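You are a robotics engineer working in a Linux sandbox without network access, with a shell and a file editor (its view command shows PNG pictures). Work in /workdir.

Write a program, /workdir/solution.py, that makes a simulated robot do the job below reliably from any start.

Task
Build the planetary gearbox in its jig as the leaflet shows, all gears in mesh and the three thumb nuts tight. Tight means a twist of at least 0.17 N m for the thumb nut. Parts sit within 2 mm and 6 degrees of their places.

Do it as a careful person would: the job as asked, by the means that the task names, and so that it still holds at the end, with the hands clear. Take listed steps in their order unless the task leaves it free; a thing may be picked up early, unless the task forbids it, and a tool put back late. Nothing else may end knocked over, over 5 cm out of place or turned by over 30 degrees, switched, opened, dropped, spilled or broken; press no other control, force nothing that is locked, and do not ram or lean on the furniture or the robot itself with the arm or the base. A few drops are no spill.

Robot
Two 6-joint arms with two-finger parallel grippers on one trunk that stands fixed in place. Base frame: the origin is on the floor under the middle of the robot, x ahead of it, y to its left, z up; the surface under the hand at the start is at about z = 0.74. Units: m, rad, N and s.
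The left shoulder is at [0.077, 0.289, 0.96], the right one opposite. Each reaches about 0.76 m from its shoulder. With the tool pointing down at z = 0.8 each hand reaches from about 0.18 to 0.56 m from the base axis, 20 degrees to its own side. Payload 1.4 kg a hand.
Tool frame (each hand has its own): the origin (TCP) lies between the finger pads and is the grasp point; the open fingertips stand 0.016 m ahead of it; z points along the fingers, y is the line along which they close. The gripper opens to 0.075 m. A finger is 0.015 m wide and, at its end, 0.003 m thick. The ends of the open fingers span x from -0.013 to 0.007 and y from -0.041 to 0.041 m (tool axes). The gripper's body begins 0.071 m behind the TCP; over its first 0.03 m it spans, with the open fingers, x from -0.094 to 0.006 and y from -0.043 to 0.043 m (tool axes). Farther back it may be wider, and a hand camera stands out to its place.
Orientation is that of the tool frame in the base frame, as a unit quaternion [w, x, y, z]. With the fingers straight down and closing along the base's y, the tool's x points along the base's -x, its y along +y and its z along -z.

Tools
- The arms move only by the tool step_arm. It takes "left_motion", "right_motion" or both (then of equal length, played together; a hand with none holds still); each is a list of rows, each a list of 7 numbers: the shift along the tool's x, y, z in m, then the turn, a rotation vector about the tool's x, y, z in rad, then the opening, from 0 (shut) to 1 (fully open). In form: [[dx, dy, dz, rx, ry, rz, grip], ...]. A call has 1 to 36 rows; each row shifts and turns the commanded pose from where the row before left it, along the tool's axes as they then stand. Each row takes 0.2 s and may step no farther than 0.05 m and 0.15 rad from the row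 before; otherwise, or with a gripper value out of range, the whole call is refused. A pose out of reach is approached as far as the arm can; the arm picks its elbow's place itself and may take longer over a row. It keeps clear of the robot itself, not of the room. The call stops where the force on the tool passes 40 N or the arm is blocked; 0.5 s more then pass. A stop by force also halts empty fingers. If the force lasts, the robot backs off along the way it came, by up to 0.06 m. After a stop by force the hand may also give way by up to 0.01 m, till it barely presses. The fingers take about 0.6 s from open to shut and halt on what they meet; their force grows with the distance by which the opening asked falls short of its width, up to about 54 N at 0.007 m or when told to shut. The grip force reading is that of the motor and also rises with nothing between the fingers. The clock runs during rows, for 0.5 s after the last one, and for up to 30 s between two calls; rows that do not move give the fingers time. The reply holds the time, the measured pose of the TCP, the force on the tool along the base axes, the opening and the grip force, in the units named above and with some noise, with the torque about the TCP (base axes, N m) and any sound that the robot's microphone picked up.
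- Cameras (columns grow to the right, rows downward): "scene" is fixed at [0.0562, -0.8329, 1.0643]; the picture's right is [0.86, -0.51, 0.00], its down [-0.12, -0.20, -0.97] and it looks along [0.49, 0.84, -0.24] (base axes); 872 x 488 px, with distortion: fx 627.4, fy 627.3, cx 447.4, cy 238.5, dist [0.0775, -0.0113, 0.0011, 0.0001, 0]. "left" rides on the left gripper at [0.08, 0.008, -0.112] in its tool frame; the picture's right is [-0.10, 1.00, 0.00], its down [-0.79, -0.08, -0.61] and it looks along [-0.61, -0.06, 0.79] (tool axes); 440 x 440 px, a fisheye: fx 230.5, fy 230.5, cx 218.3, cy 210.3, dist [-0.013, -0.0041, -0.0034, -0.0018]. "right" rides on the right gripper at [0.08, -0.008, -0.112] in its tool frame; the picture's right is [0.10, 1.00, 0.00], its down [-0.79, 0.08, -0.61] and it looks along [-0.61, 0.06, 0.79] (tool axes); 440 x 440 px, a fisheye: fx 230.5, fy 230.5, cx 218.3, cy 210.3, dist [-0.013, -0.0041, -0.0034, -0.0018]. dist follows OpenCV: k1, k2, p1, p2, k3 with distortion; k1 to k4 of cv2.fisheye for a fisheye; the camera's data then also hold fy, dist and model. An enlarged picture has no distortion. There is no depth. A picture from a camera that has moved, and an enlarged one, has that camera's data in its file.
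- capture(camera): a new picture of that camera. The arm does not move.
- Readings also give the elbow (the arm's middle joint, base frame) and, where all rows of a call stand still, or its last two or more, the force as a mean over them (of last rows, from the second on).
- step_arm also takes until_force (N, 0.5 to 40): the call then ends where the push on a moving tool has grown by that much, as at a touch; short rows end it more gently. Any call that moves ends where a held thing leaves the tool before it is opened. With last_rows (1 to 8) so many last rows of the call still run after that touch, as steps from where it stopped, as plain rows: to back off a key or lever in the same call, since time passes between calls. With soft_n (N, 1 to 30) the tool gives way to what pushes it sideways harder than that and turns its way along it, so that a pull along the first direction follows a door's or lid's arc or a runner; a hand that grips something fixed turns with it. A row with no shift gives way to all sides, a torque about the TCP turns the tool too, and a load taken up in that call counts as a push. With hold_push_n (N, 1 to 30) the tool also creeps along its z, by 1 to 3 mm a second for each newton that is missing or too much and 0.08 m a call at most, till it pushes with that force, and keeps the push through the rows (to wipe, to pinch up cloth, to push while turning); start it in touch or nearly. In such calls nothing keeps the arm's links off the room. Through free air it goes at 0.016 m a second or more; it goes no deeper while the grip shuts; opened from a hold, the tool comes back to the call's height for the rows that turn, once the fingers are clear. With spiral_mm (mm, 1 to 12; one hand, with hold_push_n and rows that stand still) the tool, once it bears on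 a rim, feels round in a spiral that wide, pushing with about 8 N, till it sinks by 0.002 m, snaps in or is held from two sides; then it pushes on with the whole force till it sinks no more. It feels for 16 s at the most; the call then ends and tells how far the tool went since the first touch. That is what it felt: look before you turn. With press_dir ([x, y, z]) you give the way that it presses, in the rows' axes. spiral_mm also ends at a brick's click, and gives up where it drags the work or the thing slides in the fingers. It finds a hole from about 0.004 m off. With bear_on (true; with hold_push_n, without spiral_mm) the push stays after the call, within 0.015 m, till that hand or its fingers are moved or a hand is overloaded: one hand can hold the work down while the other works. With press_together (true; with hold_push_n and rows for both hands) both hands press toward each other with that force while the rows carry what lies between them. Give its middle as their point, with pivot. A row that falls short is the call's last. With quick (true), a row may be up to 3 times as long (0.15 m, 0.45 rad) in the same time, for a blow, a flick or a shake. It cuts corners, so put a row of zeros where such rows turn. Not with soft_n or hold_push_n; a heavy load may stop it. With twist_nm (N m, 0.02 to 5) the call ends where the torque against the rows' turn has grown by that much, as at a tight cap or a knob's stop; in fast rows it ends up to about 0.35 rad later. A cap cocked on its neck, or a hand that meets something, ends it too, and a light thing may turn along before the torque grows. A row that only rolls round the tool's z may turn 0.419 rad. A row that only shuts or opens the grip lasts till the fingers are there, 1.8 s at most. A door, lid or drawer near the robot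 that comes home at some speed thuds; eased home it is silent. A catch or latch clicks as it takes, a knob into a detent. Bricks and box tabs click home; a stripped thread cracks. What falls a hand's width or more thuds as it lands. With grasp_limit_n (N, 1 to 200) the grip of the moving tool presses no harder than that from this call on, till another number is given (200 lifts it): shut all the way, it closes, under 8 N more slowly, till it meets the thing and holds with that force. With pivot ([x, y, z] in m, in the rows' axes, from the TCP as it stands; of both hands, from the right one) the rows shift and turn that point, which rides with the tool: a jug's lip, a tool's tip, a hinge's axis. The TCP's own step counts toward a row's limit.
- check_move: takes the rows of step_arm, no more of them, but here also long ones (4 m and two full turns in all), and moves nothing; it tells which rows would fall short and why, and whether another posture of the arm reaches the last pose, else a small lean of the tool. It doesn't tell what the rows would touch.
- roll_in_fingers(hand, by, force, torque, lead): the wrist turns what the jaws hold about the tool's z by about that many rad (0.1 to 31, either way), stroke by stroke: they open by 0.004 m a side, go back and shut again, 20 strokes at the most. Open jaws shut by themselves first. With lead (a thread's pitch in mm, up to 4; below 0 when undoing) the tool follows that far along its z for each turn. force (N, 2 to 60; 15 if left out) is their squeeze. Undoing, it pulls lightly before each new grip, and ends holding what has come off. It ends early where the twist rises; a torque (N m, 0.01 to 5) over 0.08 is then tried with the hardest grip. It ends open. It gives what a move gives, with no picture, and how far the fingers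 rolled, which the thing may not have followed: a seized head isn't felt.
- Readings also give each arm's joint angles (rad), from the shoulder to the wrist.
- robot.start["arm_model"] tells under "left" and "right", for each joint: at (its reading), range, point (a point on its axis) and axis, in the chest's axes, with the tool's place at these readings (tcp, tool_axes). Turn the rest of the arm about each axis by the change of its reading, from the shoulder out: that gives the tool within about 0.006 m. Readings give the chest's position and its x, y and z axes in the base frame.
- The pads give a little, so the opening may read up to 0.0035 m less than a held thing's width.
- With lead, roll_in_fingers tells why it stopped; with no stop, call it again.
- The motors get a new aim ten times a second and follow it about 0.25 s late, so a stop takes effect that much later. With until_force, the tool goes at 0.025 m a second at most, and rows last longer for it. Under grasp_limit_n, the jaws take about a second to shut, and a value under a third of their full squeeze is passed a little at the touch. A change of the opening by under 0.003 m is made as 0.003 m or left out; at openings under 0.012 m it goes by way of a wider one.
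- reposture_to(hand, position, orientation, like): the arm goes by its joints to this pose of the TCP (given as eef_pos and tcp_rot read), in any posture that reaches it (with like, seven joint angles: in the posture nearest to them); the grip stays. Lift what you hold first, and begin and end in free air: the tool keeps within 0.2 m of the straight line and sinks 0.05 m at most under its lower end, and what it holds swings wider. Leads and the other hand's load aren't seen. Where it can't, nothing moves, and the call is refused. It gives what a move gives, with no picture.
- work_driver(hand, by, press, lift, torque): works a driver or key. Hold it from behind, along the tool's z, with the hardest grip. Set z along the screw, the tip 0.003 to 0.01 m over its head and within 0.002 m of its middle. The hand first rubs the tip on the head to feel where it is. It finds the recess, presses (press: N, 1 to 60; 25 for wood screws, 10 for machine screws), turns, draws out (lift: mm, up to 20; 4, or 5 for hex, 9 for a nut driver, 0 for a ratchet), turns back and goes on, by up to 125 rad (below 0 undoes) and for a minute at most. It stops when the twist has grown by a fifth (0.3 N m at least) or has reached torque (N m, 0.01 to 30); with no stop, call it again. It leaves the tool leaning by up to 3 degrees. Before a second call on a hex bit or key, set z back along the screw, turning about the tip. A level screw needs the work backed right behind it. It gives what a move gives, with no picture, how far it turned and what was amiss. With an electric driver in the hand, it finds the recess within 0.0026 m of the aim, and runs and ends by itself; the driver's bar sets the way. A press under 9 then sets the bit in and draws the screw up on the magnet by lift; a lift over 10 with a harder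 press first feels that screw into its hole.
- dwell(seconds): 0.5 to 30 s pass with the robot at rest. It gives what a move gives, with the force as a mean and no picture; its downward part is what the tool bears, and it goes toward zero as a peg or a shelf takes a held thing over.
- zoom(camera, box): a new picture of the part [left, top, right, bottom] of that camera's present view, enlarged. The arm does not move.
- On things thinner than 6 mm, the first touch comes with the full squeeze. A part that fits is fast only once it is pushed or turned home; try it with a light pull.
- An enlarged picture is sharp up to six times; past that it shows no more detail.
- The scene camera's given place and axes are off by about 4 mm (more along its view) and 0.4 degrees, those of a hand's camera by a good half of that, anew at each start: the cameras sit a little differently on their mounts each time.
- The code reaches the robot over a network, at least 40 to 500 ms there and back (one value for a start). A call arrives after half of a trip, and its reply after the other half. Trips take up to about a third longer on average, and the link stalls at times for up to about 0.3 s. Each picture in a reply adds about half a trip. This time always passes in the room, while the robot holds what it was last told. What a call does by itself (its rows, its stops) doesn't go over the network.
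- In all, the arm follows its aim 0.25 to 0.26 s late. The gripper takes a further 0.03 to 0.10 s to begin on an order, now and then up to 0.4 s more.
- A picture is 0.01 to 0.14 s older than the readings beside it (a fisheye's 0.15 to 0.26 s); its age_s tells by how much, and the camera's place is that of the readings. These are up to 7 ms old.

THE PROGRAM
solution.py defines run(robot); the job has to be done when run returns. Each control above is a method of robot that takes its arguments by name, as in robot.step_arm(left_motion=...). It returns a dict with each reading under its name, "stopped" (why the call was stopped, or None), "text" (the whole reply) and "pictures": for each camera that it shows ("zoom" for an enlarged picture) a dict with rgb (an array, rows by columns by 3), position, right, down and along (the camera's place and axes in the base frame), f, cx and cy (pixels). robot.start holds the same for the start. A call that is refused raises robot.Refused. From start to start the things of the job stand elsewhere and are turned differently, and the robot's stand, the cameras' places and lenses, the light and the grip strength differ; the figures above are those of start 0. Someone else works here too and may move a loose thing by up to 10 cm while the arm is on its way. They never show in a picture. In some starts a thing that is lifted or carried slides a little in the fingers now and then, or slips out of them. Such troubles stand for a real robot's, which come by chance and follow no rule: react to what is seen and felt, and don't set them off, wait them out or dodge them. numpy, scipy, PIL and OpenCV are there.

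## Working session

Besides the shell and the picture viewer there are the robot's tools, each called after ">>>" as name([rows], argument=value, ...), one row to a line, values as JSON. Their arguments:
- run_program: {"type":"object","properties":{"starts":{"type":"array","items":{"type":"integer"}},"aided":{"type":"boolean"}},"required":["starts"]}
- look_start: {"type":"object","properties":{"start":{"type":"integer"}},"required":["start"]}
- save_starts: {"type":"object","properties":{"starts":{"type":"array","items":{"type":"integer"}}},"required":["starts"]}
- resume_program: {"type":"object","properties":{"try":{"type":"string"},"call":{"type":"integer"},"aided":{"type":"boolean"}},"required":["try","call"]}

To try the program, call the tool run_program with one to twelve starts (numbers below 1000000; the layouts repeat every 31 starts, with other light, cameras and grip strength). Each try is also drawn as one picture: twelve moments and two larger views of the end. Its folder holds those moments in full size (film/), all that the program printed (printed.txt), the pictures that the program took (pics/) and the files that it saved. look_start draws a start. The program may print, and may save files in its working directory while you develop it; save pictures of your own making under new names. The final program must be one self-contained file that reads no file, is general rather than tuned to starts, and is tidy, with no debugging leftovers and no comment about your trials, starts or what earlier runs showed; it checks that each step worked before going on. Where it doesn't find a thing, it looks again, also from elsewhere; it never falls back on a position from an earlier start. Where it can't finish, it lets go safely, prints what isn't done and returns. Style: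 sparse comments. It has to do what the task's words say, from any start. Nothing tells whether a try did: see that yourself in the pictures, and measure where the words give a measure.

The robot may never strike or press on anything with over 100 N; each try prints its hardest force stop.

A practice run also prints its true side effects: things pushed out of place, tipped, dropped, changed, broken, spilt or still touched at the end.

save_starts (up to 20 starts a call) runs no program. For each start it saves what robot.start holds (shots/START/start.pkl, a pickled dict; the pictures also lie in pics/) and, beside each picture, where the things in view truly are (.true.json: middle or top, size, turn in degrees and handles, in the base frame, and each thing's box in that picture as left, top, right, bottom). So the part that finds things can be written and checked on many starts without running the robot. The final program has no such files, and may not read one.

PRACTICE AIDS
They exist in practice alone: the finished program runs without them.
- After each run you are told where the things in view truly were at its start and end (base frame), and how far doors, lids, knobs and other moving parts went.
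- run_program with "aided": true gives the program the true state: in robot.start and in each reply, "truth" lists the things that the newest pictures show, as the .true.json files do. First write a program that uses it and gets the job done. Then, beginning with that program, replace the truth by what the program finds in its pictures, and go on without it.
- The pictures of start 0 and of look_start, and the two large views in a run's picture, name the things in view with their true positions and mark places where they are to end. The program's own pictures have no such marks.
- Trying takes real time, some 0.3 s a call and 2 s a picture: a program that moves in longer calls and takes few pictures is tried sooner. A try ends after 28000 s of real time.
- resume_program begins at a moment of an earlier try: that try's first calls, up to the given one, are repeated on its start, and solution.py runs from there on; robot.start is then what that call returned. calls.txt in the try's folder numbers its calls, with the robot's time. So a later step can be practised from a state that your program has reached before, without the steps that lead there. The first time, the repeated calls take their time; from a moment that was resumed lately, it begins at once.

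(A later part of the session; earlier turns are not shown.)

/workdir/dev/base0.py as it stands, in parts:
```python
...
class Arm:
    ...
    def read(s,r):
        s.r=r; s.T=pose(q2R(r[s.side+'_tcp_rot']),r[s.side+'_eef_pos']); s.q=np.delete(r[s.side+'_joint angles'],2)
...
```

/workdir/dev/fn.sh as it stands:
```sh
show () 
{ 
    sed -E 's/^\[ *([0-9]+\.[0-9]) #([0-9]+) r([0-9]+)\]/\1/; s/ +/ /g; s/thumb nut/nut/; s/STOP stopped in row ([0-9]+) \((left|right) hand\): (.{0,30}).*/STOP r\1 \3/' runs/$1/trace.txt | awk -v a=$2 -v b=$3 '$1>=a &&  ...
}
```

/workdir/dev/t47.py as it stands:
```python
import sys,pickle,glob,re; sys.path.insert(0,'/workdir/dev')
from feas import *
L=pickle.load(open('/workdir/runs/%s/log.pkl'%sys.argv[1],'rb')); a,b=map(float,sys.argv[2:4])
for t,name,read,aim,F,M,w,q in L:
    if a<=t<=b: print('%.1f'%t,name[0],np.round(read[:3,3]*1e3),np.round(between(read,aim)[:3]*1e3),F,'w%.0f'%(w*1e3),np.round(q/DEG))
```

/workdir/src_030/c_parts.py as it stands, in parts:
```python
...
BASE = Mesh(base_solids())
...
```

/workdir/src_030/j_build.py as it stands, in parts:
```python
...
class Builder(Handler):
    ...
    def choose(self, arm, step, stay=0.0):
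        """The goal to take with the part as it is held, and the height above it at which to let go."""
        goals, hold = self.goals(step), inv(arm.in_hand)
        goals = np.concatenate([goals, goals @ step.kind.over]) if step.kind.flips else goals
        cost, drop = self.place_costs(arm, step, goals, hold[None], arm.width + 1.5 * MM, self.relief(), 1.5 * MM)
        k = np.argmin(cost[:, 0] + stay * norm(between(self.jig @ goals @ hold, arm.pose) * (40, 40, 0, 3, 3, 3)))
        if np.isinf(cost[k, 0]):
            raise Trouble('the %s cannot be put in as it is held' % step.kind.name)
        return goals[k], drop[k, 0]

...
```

```bash
cd /workdir; . dev/fn.sh; show 030_start192 498 520 "jig v" | head -14; OMP_NUM_THREADS=1 python dev/t47.py 030_start192 505 520; grep -E "TRUE planet" runs/030_start192/trace.txt | awk '{print}' | sed -n 1,200p | grep -E "^\[ *(49|50|51)[0-9]\." | cut -c1-120; echo; grep -B3 -A4 "left the tool" runs/030*/trace.txt runs/029*/trace.txt runs/027*/trace.txt runs/023*/trace.txt | grep -E "left the tool|TRUE|heard" | grep -v "TRUE ring gear .* tilt 0" | sed -E 's/runs\/([0-9]+)_start([0-9]+)\/trace.txt.\[ *([0-9]+)\.[0-9] #[0-9]+ r[0-9]+\] */\1\/\2 \3 /; s/stopped in row ([0-9]+) \((left|right) hand\).*/row \1 \2/' | cut -c1-110
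```

```text
498.6 identify v201 input sun OK edge 0.61 col 0.94 n 673 tilt 1 [-0.1 -0.0 34.2] low 804.1
498.6 PLACED input sun [0.6 0.6 -0.1 0.6 -0.4 1.1]
498.6 CHECKPOINT 8 406
498.6 === STEP 9 planet
498.6 PICK planet right lean 33 in part 28 tilt 55 w 26.50 slack 0.38
509.7 identify v203 planet OK edge 0.63 col 0.88 n 777 tilt 53 [-141.9 272.7 -20.7] low 745.0
514.0 lower [0.6 -0.1 17.2 -0.2 -0.1 0.1] -> [0.2 -1.5 0.1 -0.5 0.1 0.1] F [-1.6 -2.1 1.6]
515.2 picked width 25.6 [0.4 -0.1 -0.1 -0.2 0.0 0.1] [-1.0 0.8 0.7]
515.2 goal [-22.2 9.4 25.3 -150.5] drop 0.00 lean 28 slack 0.81
517.9 STOP r11 the held thing left the tool; 
517.9 TROUBLE the right arm was stopped on its way
517.9 SET DOWN planet
519.4 TEXT ['heard: thud, thud']
519.4 TROUBLE the planet is not where it was thought to be
509.7 r [432. 141. 798.] [-1.  0. -1.] [-1.7 -1.3  0.8] w57 [ 59.  55.  78.  17. 106. -96.]
511.9 r [436. 142. 794.] [-2. -2. -1.] [-2.4 -3.2  2.6] w36 [ 58.  56.  77.  17. 105. -97.]
512.7 r [435. 140. 792.] [-1.  0. -0.] [-1.9 -2.6  0. ] w36 [ 58.  56.  77.  18. 105. -97.]
514.0 r [434. 139. 775.] [-0.  2. -0.] [-1.6 -2.1  1.6] w36 [ 58.  58.  77.  16. 105. -97.]
515.2 r [435. 140. 775.] [-0.  0.  0.] [-1.   0.8  0.7] w26 [ 58.  58.  78.  16. 105. -97.]
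517.9 r [440. 132. 886.] [ 125. -250.  -34.] [ 0.9  0.8 -0.5] w17 [ 57.  47.  71.  34. 105. -94.]
519.4 r [440. 132. 886.] [ 0. -0.  0.] [ 0.1 -0.3  0.3] w0 [ 57.  47.  71.  34. 105. -94.]
[ 515.2 #414 r1314]     TRUE planet gear [-215.7 328.3 -25.2] yaw 134 tilt 92
[ 517.9 #415 r1315]     TRUE planet gear [-384.6 275.8 -765.6] yaw -161 tilt 134

030/177 277 TRUE middle sun gear [2.4 25.6 27.5] yaw -82 tilt 53
030/177 277 TRUE planet gear [-14.4 12.4 15.5] yaw 114 tilt 50
030/177 277 TRUE planet gear [14.2 41.8 13.5] yaw 11 tilt 49
030/177 278 STOP row 3 right
030/177 567 TRUE planet gear [-51.6 -114.8 -10.5] yaw 24 tilt 90
030/177 570 STOP row 12 right
030/177 570 TEXT ['heard: thud']
030/177 570 TRUE planet gear [-55.6 -116.8 -10.5] yaw 24 tilt 90
030/177 693 TRUE planet gear [-48.8 -16.8 6.7] yaw 112 tilt 180
030/177 693 TRUE planet gear [8.2 -14.0 6.8] yaw 49 tilt 0
030/177 693 TRUE planet gear [-4.5 -36.2 6.8] yaw -133 tilt 0
030/177 694 STOP row 1 right
030/183 584 STOP row 9 right
030/183 584 TRUE input sun gear [4.1 -129.6 -7.5] yaw -21 tilt 0
030/184 678 TRUE planet gear [-4.6 -39.4 12.5] yaw 100 tilt 0
030/184 678 TRUE planet gear [-135.0 339.5 -25.9] yaw 88 tilt 42
030/184 678 TRUE ring gear [144.2 314.5 -17.7] yaw -139 tilt 11
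030/184 680 STOP row 1 right
030/192 515 TRUE planet gear [-215.7 328.3 -25.2] yaw 134 tilt 92
030/192 517 STOP row 11 right
030/192 517 TRUE planet gear [-384.6 275.8 -765.6] yaw -161 tilt 134
030/192 519 TEXT ['heard: thud, thud']
029/155 497 TRUE planet gear [-1.9 -6.5 80.6] yaw -173 tilt 1
029/155 501 TRUE planet gear [-56.3 120.8 -19.7] yaw 167 tilt 0
029/155 504 STOP row 11 left
029/160 593 STOP row 4 left
029/160 593 TRUE planet gear [5.4 25.1 30.3] yaw 62 tilt 39
029/164 154 STOP row 8 right
029/164 328 TRUE middle sun gear [-46.2 -250.9 -9.1] yaw -128 tilt 0
029/164 332 STOP row 12 right
029/164 515 TRUE middle sun gear [3.1 -2.9 21.7] yaw -108 tilt 1
029/164 515 TRUE planet gear [21.2 13.0 13.6] yaw 118 tilt 0
029/164 518 STOP row 1 right
029/164 518 TRUE planet gear [8.9 -25.9 13.8] yaw 24 tilt 1
029/164 1025 STOP row 12 right
029/164 1025 TEXT ['heard: thud']
029/165 816 STOP row 8 left
027/124 667 TRUE gearbox spider [18.1 -88.2 -8.8] yaw 1 tilt 17
027/124 672 STOP row 23 right
027/124 686 TRUE gearbox spider [15.1 -86.3 -7.8] yaw 1 tilt 17
027/124 688 STOP row 5 right
027/132 2328 TRUE hand crank [-97.8 -116.7 -15.5] yaw -123 tilt 90
027/132 2329 STOP row 1 right
027/132 2329 TRUE hand crank [-97.8 -116.8 7.5] yaw -122 tilt 90
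027/142 530 STOP row 9 left
027/146 109 STOP row 5 right
027/146 184 TRUE middle sun gear [-121.2 -148.3 -9.4] yaw -101 tilt 0
027/146 186 STOP row 8 right
027/146 600 STOP row 1 right
027/146 600 TRUE middle carrier [1.3 16.5 27.2] yaw -48 tilt 0
027/146 600 TRUE planet gear [-143.6 -92.6 -24.4] yaw -24 tilt 54
027/146 1477 STOP row 10 right
027/153 349 STOP row 8 left
023/0 289 STOP row 11 right
023/0 289 TEXT ['heard: thud']
023/0 289 TRUE middle sun gear [-111.1 83.4 -9.4] yaw 161 tilt 0
023/0 471 TRUE middle carrier [21.6 -106.3 -15.4] yaw -119 tilt 0
023/0 475 STOP row 13 right
023/0 475 TEXT ['heard: thud']
023/0 1403 TRUE ring gear [36.3 8.7 15.8] yaw -57 tilt 3
023/0 1403 TRUE gearbox spider [16.3 10.3 46.9] yaw 63 tilt 3
023/0 1403 TRUE thumb nut [70.8 32.8 62.6] yaw 23 tilt 3
023/0 1405 STOP row 6 right
023/0 1405 TRUE output bearing [15.2 9.1 1.9] yaw -90 tilt 4
023/0 1405 TRUE output carrier [10.3 6.0 3.9] yaw 127 tilt 4
023/0 1405 TRUE middle carrier [13.1 15.2 31.9] yaw 7 tilt 4
023/17 415 STOP row 9 right
023/17 742 STOP row 21 left
023/17 841 STOP row 9 right
023/5 220 TRUE middle sun gear [-46.6 -114.2 -10.1] yaw 74 tilt 0
023/5 224 STOP row 15 right
023/5 224 TEXT ['heard: thud']
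023/5 532 TRUE middle carrier [-28.0 -192.1 -7.6] yaw -117 tilt 16
023/5 535 STOP row 9 right
023/5 903 TRUE gearbox spider [54.8 -258.3 -20.0] yaw -84 tilt 0
023/5 906 STOP row 9 right
```

```bash
cd /workdir; cat > dev/near.py <<'E'
import re,glob,sys
NAME={'bearing':'output bearing','output carrier':'output carrier','middle sun':'middle sun gear','planet':'planet gear','ring':'ring gear','middle carrier':'middle carrier','input sun':'input sun gear','spider':'gearbox spider','thumb nut':'thumb nut','crank':'hand crank'}
for f in sorted(sum((glob.glob('runs/%s*/trace.txt'%a) for a in sys.argv[1:]),[])):
    L=open(f).read().split('\n'); kind=None; out=[]; last=''; seen=set()
    for l in L:
        m=re.search(r'=== STEP (\d+) (.*)',l)
        if m: kind=NAME[m[2]]; st=int(m[1])
        m=re.search(r'^\[ *([\d.]+) .*TRUE (.*?) \[(.*)\] yaw (\S+) tilt (\S+)',l)
        if not m:
            if l.startswith('[') and not re.search(r'jig v|ranged|review|held v|CHECKP',l): last=re.sub(r'^\[.*?\] +','',l).split(' ')[0]
            continue
        if kind is None: continue
        t=int(float(m[1])); u,v,z=map(float,m[3].split()); tilt=float(m[5]) if m[5]!='None' else 0; inj=u*u+v*v<60**2
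        if t in seen: continue
        if inj and m[2]=='output bearing' and st>0 and 1.5<tilt<178.5: out.append('%d s%d BASE%.0f(%s)'%(t,st,tilt,last)); seen.add(t)
        elif inj and m[2] in('output carrier','middle carrier') and m[2]!=kind and tilt>4.5 and st>(1 if 'out' in m[2] else 7): out.append('%d s%d %s%.0f(%s)'%(t,st,m[2][:3],tilt,last)); seen.add(t)
        elif not inj and m[2]!=kind and m[2] not in('ring gear',): out.append('%d s%d %s(%s)'%(t,st,m[2].split()[-2 if 'gear' in m[2][-4:] else -1],last)); seen.add(t)
    print(f[5:-10].replace('_start','/'),'; '.join(out[:14]))
E
python dev/near.py 029 030
```

```text
029/155 461 s10 mid14(lower); 466 s10 mid22(WIGGLE); 467 s10 mid27(WIGGLE)
029/160 500 s8 planet(on); 657 s11 mid8(approach)
029/163 
029/164 1622 s15 crank(NUT)
029/165 
029/170 
029/173 1125 s16 crank(OFF)
029/177 
029/180 
029/181 309 s5 out5(approach); 516 s10 mid6(approach); 517 s10 mid11(approach); 518 s10 mid17(approach); 523 s10 mid9(WIGGLE); 525 s10 mid16(WIGGLE)
029/183 1537 s16 BASE2(OFF); 1541 s16 BASE8(SET); 1546 s16 BASE112(SET); 1567 s16 BASE112(identify); 1569 s16 BASE112(lower); 1590 s16 bearing(PICK); 1603 s16 bearing(goal); 1669 s16 bearing(PICK); 1671 s16 bearing(PICK); 1673 s16 bearing(PICK); 1674 s16 bearing(PICK); 1676 s16 bearing(PICK); 1679 s16 sun(PICK); 1681 s16 bearing(SURVEY)
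029/184 410 s6 BASE27(===); 416 s6 bearing(PICK); 444 s6 planet(goal); 445 s6 carrier(goal); 448 s6 bearing(goal); 467 s6 BASE30(identify); 470 s6 bearing(identify); 798 s6 bearing(on); 803 s6 bearing(on); 805 s6 bearing(lower); 809 s6 bearing(WIGGLE); 810 s6 carrier(WIGGLE); 811 s6 bearing(WIGGLE); 812 s6 bearing(lower)
030/177 257 s4 out5(lower); 264 s4 out5(goal); 274 s4 out8(goal); 275 s4 out8(goal); 277 s4 out53(approach); 365 s4 out52(goal); 367 s4 out53(approach); 410 s4 out53(approach); 413 s4 out53(release); 463 s4 out53(lower); 986 s4 out54(lower)
030/183 
030/184 
030/187 535 s9 mid6(approach)
030/189 
030/192 
030/197 420 s6 planet(mesh)
030/205 
030/209 514 s11 out5(approach); 516 s11 mid13(approach); 521 s11 mid9(WIGGLE); 522 s11 mid12(WIGGLE); 533 s11 out6(approach); 534 s11 mid9(approach); 541 s11 mid11(WIGGLE)
030/212 281 s4 BASE4(approach)
030/213 
030/216 394 s6 planet(goal); 594 s11 BASE5(PICK)
```

```bash
cd /workdir; for d in runs/030_start{183,184,187,189,197,205,209,212,213}; do echo "$d: $(grep -E "TROUBLE|MISPLACED|NOT PICKED|NOT TIGHT|CLUTCH|NO JIG|JUMP|NOT CRED|CRASH|SET DOWN" $d/trace.txt | sed -E 's/^\[ *([0-9]+)\.[0-9] #[0-9]+ r[0-9]+\] */\1 /; s/TROUBLE (the|a) //; s/is not where it was thought to be/lost/; s/cannot be put in as it is held/as-held/; s/ (v[0-9]+|width|\[).*//; s/arm was stopped on its way/stop/; s/SET DOWN.*/sd/' | tr '\n' ';' | cut -c1-700)"; done
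```

```text
runs/030_start183: 148 bearing as-held;148 sd;185 JIG JUMP;252 JIG JUMP;283 JIG JUMP;312 JIG JUMP;353 JIG JUMP;358 JIG JUMP;421 JIG JUMP;471 ring does not go in;471 sd;584 right stop;584 sd;585 input sun lost;618 JIG JUMP;646 JIG JUMP;695 sd;745 JIG JUMP;882 ring does not go in;882 sd;925 JIG JUMP;941 JIG JUMP;971 JIG JUMP;1003 JIG JUMP;1028 JIG JUMP;1045 JIG JUMP;1105 JIG JUMP;1137 JIG JUMP;1152 JIG JUMP;1169 JIG JUMP;1216 JIG JUMP;1293 JIG JUMP;1404 JIG JUMP;1430 JIG JUMP;1596 JIG JUMP;1603 JIG JUMP;1610 JIG JUMP;1630 JIG JUMP;1647 JIG JUMP;1661 JIG JUMP;1674 JIG JUMP;1687 JIG JUMP;1701 JIG JUMP;1713 JIG JUMP;1725 JIG JUMP;1741 JIG JUMP;1755 JIG JUMP;1767 JIG JUMP;1780 JIG JUMP;1795 JIG JUMP;1809 JIG JUMP;18
runs/030_start184: 494 sd;684 NOT PICKED;684 planet lost;702 NOT PICKED;
runs/030_start187: 222 sd;1324 NOT PICKED;
runs/030_start189: 229 NOT PICKED;283 NOT PICKED;283 planet lost;457 NOT PICKED;457 planet lost;
runs/030_start197: 212 NOT PICKED;224 sd;825 NOT PICKED;825 thumb nut lost;1433 sd;
runs/030_start205: 
runs/030_start209: 477 sd;1231 sd;1254 sd;1281 sd;1294 thumb nut lost;1307 NOT PICKED;1307 thumb nut lost;
runs/030_start212: 167 JIG JUMP;176 JIG JUMP;454 NOT PICKED;611 NOT PICKED;611 planet lost;660 NOT PICKED;674 sd;1159 JIG JUMP;1456 JIG JUMP;
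runs/030_start213: 425 middle carrier as-held;425 sd;556 sd;1047 NO JIG;1075 NO JIG;1132 NO JIG;1146 NO JIG;1172 NO JIG;1200 NO JIG;1214 NO JIG;1227 NO JIG;1272 sd;
```

```bash
cd /workdir; ls; wc -l src/*.py; cat src/g_bench.py
```

```text
dev
mock
pics
runs
shots
solution.py
src
src_016
src_019
src_022
src_023
src_027
src_029
src_030
start0
   113 src/a_geom.py
    96 src/b_mesh.py
   168 src/c_parts.py
   230 src/d_view.py
   128 src/dd_find.py
   255 src/e_arm.py
   107 src/f_space.py
   247 src/g_bench.py
   110 src/h_scout.py
   216 src/i_handle.py
   314 src/j_build.py
   193 src/k_nuts.py
  2177 total


# ---------------------------------------------------------------- the bench: what is where, and moving over it

FIXTURE = np.vstack([BASE.surface(1.5 * MM), STANDS.surface(1.5 * MM)])


def levelled(T, height):
    return pose(about(EZ, yaw_of(T)), (*T[:2, 3], height))


class Bench:
    def __init__(self, robot):
        self.robot = robot
        self.arms = [Arm(robot, 'left'), Arm(robot, 'right')]
        self.jig = shift(0.52, 0, PLATE)
        self.loose, self.built, self.clutter = [], [], []
        self.busy, self.in_sight = None, True
        self.lay_ground()

    def other(self, arm):
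        return self.arms[arm is self.arms[0]]

    def lay_ground(self):
        x, y = np.meshgrid(np.arange(1000, dtype=np.float32) * MM, np.arange(1600, dtype=np.float32) * MM - 0.8, indexing='ij')
        self.laid, back = self.jig, inv(self.jig).astype(np.float32)
        u, v = (back[k, 0] * x + back[k, 1] * y + back[k, 3] for k in (0, 1))
        self.ground = np.where((np.abs(u) < BOARD_SIZE[0]) & (np.abs(v) < BOARD_SIZE[1]), BOARD, TABLE).astype(np.float32)
        leaflet = (u > 0.16) & (np.abs(v) < 0.31)
        self.ground[leaflet] = np.minimum(TABLE + (u[leaflet] - 0.16) * 1.9, 1.01)
        self.ground[u < TABLE_EDGE - 0.01] = TABLE - 0.05
        self.ground[x < 0.14] = 0.93
        self.ground[x < 0.08] = 1.3

    def relief(self, without=None, extra=()):
        clouds = [apply(self.jig, FIXTURE)] + self.clutter
        clouds += [apply(p.T, p.kind.cloud) for p in [*self.loose, *extra]]
        clouds += [apply(self.jig @ p.T, p.kind.cloud) for p in self.built if p is not without]
        return Relief(self.ground, clouds)

    def clear(self, arm, Ts, relief):
        """How high the hand and its load stay above everything at these poses."""
        room = relief.hand_clearance(Ts, arm.opening if arm.load is None else arm.width)
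        if arm.load:
            points = apply(arm.in_hand, arm.load.kind.cloud[::15])
            room = np.minimum(room, relief.clearance(Ts, points, np.full(len(points), 2)))
        return room

    def lookout(self, arm):
        """The pose from which an idle hand watches the jig."""
        R = pointing(55 * DEG * arm.side, 48 * DEG)
        return pose(R, apply(self.jig, EZ * 0.03) - R @ (arm.mount[:3, 3] + 0.46 * unit(np.array([-0.21, 0, 1]))))

    def leaves_room(self, arm, T):
        """Whether a hand at T stays clear of the other one at its lookout."""
        post = self.lookout(self.other(arm))
        ahead = unit(post[:3, 2] * (1, 1, 0))
        return (apply(T, HAND_POINTS) @ ahead).min() > (apply(post, HAND_POINTS) @ ahead).max() + 0.03

    def travel(self, arm, T, relief=None):
        """Gets the other arm out of the way and goes to T."""
        relief, other = relief or self.relief(), self.other(arm)
        if norm((other.pose - other.home)[:3, 3]) > 0.03:
            room = self.leaves_room(arm, arm.goal) and self.leaves_room(arm, T)
            self.park(other, self.lookout(other) if room else other.home, relief)
        self.busy = arm
        self.cross(arm, T, relief)

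    def free_fingers(self, arm, relief):
        """Lifts an empty hand as far as its fingers need in order to open or shut."""
        wanted, widths = arm.opening, np.linspace(arm.width, arm.opening, 9)
        lift = 6 * MM - relief.hand_clearance(np.tile(arm.goal, (9, 1, 1)), widths).min()
        if lift > 1 * MM and np.ptp(widths) > 3 * MM and not arm.load:
            arm.opening = arm.width
            arm.line(raised(arm.goal, lift))
            arm.opening = wanted

    def cross(self, arm, T, relief):
        """Rises, crosses over and comes down to T."""
        self.free_fingers(arm, relief)
        here = arm.goal
        tight = self.clear(arm, raised(np.array([here, T]), 0.02), relief)
        for level in np.arange(min(here[2, 3], T[2, 3]), 1.1, 0.015):
            ends = [raised(P, max(0, level - P[2, 3])) for P in (here, T)]
            start, end = (arm.joints_for(P) for P in ends)
            way = np.array([arm.true_pose(start + (end - start) * s) for s in np.linspace(0, 1, 25)])
            apart = norm(between(way[:, None], np.array([here, T])) * (1, 1, 0, 0.15, 0.15, 0.15))
            if (self.clear(arm, way, relief) > np.minimum((tight + apart).min(1), 0.014)).all():
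                break
        sinks = ends[1][2, 3] > T[2, 3]
        if ends[0][2, 3] > here[2, 3] + 2 * MM:
            arm.line(ends[0], 0.03, wait=False)
        arm.swing(ends[1], wait=not sinks)
        if sinks:
            arm.line(T, 0.025)
        if arm.stopped:
            raise Trouble('the %s arm was stopped on its way' % arm.name)
        arm.resync(1 if norm(between(arm.aim, arm.read)[:3]) > 4 * MM else 0.3)

    def park(self, arm, T, relief=None):
        if norm(between(arm.pose, T) / leeway(30, 10, 10)) > 1:
            self.cross(arm, T, relief or self.relief())

    def viewpoints(self, arm, point, distance, relief, leans=(0,), margin=0.02):
        """Poses from which the camera sees the point clear of the fingers, with their costs."""
        facing = np.arctan2(*(point - arm.shoulder)[1::-1])
        grid = np.array(list(itertools.product(np.arange(-100, 101, 20), np.arange(-14, 50, 7), leans))) * DEG
        R = pointing(facing + grid[:, 0], grid[:, 1]) @ about(EX, grid[:, 2])
        Ts = pose(R, point - R @ (arm.mount[:3, 3] + distance * unit(np.array([-0.14, 0, 1]))))
        Ts = Ts[arm.slack(Ts) > 0.1]
        if len(Ts):
            Ts = Ts[relief.hand_clearance(Ts, SPAN) > margin]
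        sight = unit((Ts @ arm.mount)[:, :3, 3] - point)
        return Ts, sight, 0.1 / arm.slack(Ts) + 3 * (1 - sight[:, 2])

    def view_of(self, point, distance, radius, unlike=(), arms=None):
        """Goes to a good place to see the point from, unlike the given views, and looks."""
        relief, options = self.relief(), []
        for arm in arms or self.arms:
            for farther in (0, 0.05, 0.12):
                Ts, sight, cost = self.viewpoints(arm, point, distance + farther, relief)
                for view in unlike:
                    cost += 4 * np.exp(-(1 - sight @ unit(view.T[:3, 3] - point)) / 0.08)
                cost += farther * 15 + norm(between(Ts, arm.pose) * (2, 2, 2, 0.3, 0.3, 0.3))
                options += [(c, arm, T) for c, T in zip(cost, Ts)]
        if not options:
            raise Trouble('no place to look from')
        _, arm, T = min(options, key=lambda o: o[0])
        arm.opening = SPAN
        self.travel(arm, T, relief)
        return arm, arm.look(point, radius)

    # the jig

    def hidden(self, view, arm, without=(), base=False):
        """The depth of whatever may stand in front of a thing in this view."""
        bodies = [(p.mesh, self.jig @ p.T) for p in self.built if p not in without] + [(BASE, self.jig)] * base
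        if arm.load and arm.load not in without:
            bodies.append((arm.load.mesh, arm.pose @ arm.in_hand))
        return np.minimum(view.hand, cv2.erode(depth_of(view.cover(bodies)), np.ones((3, 3))))

    def fit_jig(self, arm, view, starts, reach):
        cover, maps = self.hidden(view, arm), edge_maps(view, 2.5)
        found = sorted((c for T in starts for c in slides(view, BASE, T, maps, reach, 3, cover)), key=lambda c: -c[0])
        fits = [fit([view], BASE, T, leeway(20, 5, 5), (14, 10, 6, 3), [cover]) for _, T in found[:4]]
        return max(fits, key=lambda f: f.score, default=Fit(self.jig))

    def track_jig(self, arm, view):
        """The jig's pose in a view, given that it stands level and near where it was; None if it does not show."""
        mesh, cover, maps, known = BASE, self.hidden(view, arm), edge_maps(view, 2.5), levelled(self.jig, PLATE)
        if any(p.kind is SPIDER for p in self.built) and len(edge_samples(view, BASE, known, cover, 4.0)[0]) < 250:
            mesh, cover = HOUSING, self.hidden(view, arm, [p for p in self.built if p.kind in (RING, SPIDER)])
        ahead, fits = unit((known - view.T)[:3, 3] * (1, 1, 0)), []
        for reach, turns, steps, enough in ((18, [0], [0], 0.52), (90, [-4, 0, 4], [-8, -4, 0, 4, 8], 0.42)):
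            starts = [shift(*ahead * step * MM) @ known for step in steps]
            starts += [T for a in turns for _, T in slides(view, mesh, known @ spin(a * DEG), maps, reach, 3, cover, 2)]
            sights = [T[:3, 3] - view.T[:3, 3] for T in starts]
            starts = [shift(*sight * (PLATE - T[2, 3]) / sight[2]) @ T for T, sight in zip(starts, sights)]
            fits += [fit([view], mesh, T, leeway(6, 0.5, 1.5, 2.5), (12, 8, 5, 3), [cover]) for T in starts]
            best = max((f for f in fits if f.count > 90), key=lambda f: f.score - 4 * norm((f.T - known)[:3, 3]), default=Fit(known))
            if best.score > enough:
                return best.T
        return None

    def locate(self, arm):
        """Sees where the jig is from this arm's posture; False if it does not show."""
        seen = self.track_jig(arm, arm.look(apply(self.jig, EZ * 0.012), 0.085))
        self.jig, self.in_sight = (self.jig, False) if seen is None else (seen, True)
        if norm((self.jig - self.laid)[:2, 3]) > 8 * MM:
            self.lay_ground()
        return self.in_sight

    def regain_jig(self):
        """Looks for the jig from other sides if it did not show the last time."""
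        views = []
        while not self.in_sight:
            if len(views) == 4:
                raise Defeat('the gearbox is no longer in its jig')
            arm, view = self.view_of(apply(self.jig, EZ * 0.012), 0.27, 0.085, views)
            views.append(view)
            self.locate(arm)

    def observe(self, arm):
        """Locates the jig and gives the other hand's view of it, tied to that, or None."""
        self.locate(arm)
        other = self.other(arm)
        if other.load or not self.leaves_room(arm, arm.pose):
            return None
        self.park(other, self.lookout(other))
        side = other.look(apply(self.jig, EZ * 0.025), 0.095)
        own = side.hand
        side.hand = np.minimum(own, arm.outline(side, arm.pose))
        seen = self.track_jig(arm, side)
        if seen is None:
            return None
        side.T, self.in_sight = self.jig @ inv(seen) @ side.T, True
        side.hand = np.minimum(own, arm.outline(side, arm.pose))
        return side

    def note_jig(self, arm, view, T):
        arm.sightings.append((arm.joints, inv(view.T) @ T))
        self.jig = calibrate(self.arms, self.jig)

    def find_jig(self, arm):
        for k, y in enumerate((0, -0.1, 0.1, -0.2, 0.2)):
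            middle = np.array([0.52, y - 0.03, PLATE])
            arm.opening = SPAN
            arm.swing(pose(pointing(0.6 * arm.side, 0.25), (0.41, middle[1] - 0.08 * arm.side, 0.99)))
            view = arm.look(middle, 0.2)
            turns = np.arange(-8, 9, 4) if k == 0 else np.arange(-45, 45, 5)
            starts = [pose(about(EZ, a * DEG), middle + (dx, dy, 0)) for a in turns for dx in (-0.06, 0.06) for dy in (-0.07, 0.07)]
            found = self.fit_jig(arm, view, starts, 60)
            found = max((fit([view], BASE, found.T @ spin(a * 90 * DEG), leeway(5, 2, 2), (6, 3), [view.hand]) for a in range(4)),
                        key=lambda f: f.score)
            if found.score > 0.5:
                self.jig = found.T
                self.note_jig(arm, view, found.T)
                return True
        return False

    def learn_arm(self, arm):
        """Looks at the jig in many postures, which tells where the arm's readings are off."""
        self.park(self.other(arm), self.other(arm).home)
        if not self.find_jig(arm):
            return False
        self.lay_ground()
        relief = self.relief()
        Ts = np.concatenate([self.viewpoints(arm, self.jig[:3, 3], d, relief, (-15, 0, 15), 0.06)[0] for d in (0.25, 0.31)])
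        Ts = Ts[arm.slack(Ts) > 0.2]
        if len(Ts) < 8:
            return False
        Ts = Ts[lean_of(Ts) <= np.sort(lean_of(Ts))[:20].max(initial=41 * DEG)]
        joints, chosen = arm.joints_for(Ts), [arm.joints]
        for _ in range(8):
            chosen.append(joints[np.argmax(norm(joints[:, None] - np.array(chosen)).min(1))])
        chosen, fingers_seen = chosen[1:], False
        while chosen:
            q = chosen.pop(int(np.argmin(norm(np.array(chosen) - arm.joints))))
            arm.opening = SPAN if fingers_seen else 0.045
            self.cross(arm, arm.true_pose(q), relief)
            if not fingers_seen:
                fingers_seen = arm.find_fingers(arm.look(apply(arm.pose, EZ * -0.004), 0.05))
            view = arm.look(self.jig[:3, 3], 0.125)
            found = self.fit_jig(arm, view, [self.jig @ spin(a * DEG) for a in (-3, 0, 3)], 48)
            if found.score > 0.5:
                self.note_jig(arm, view, found.T)
        return len(arm.sightings) > 3 and fingers_seen
```

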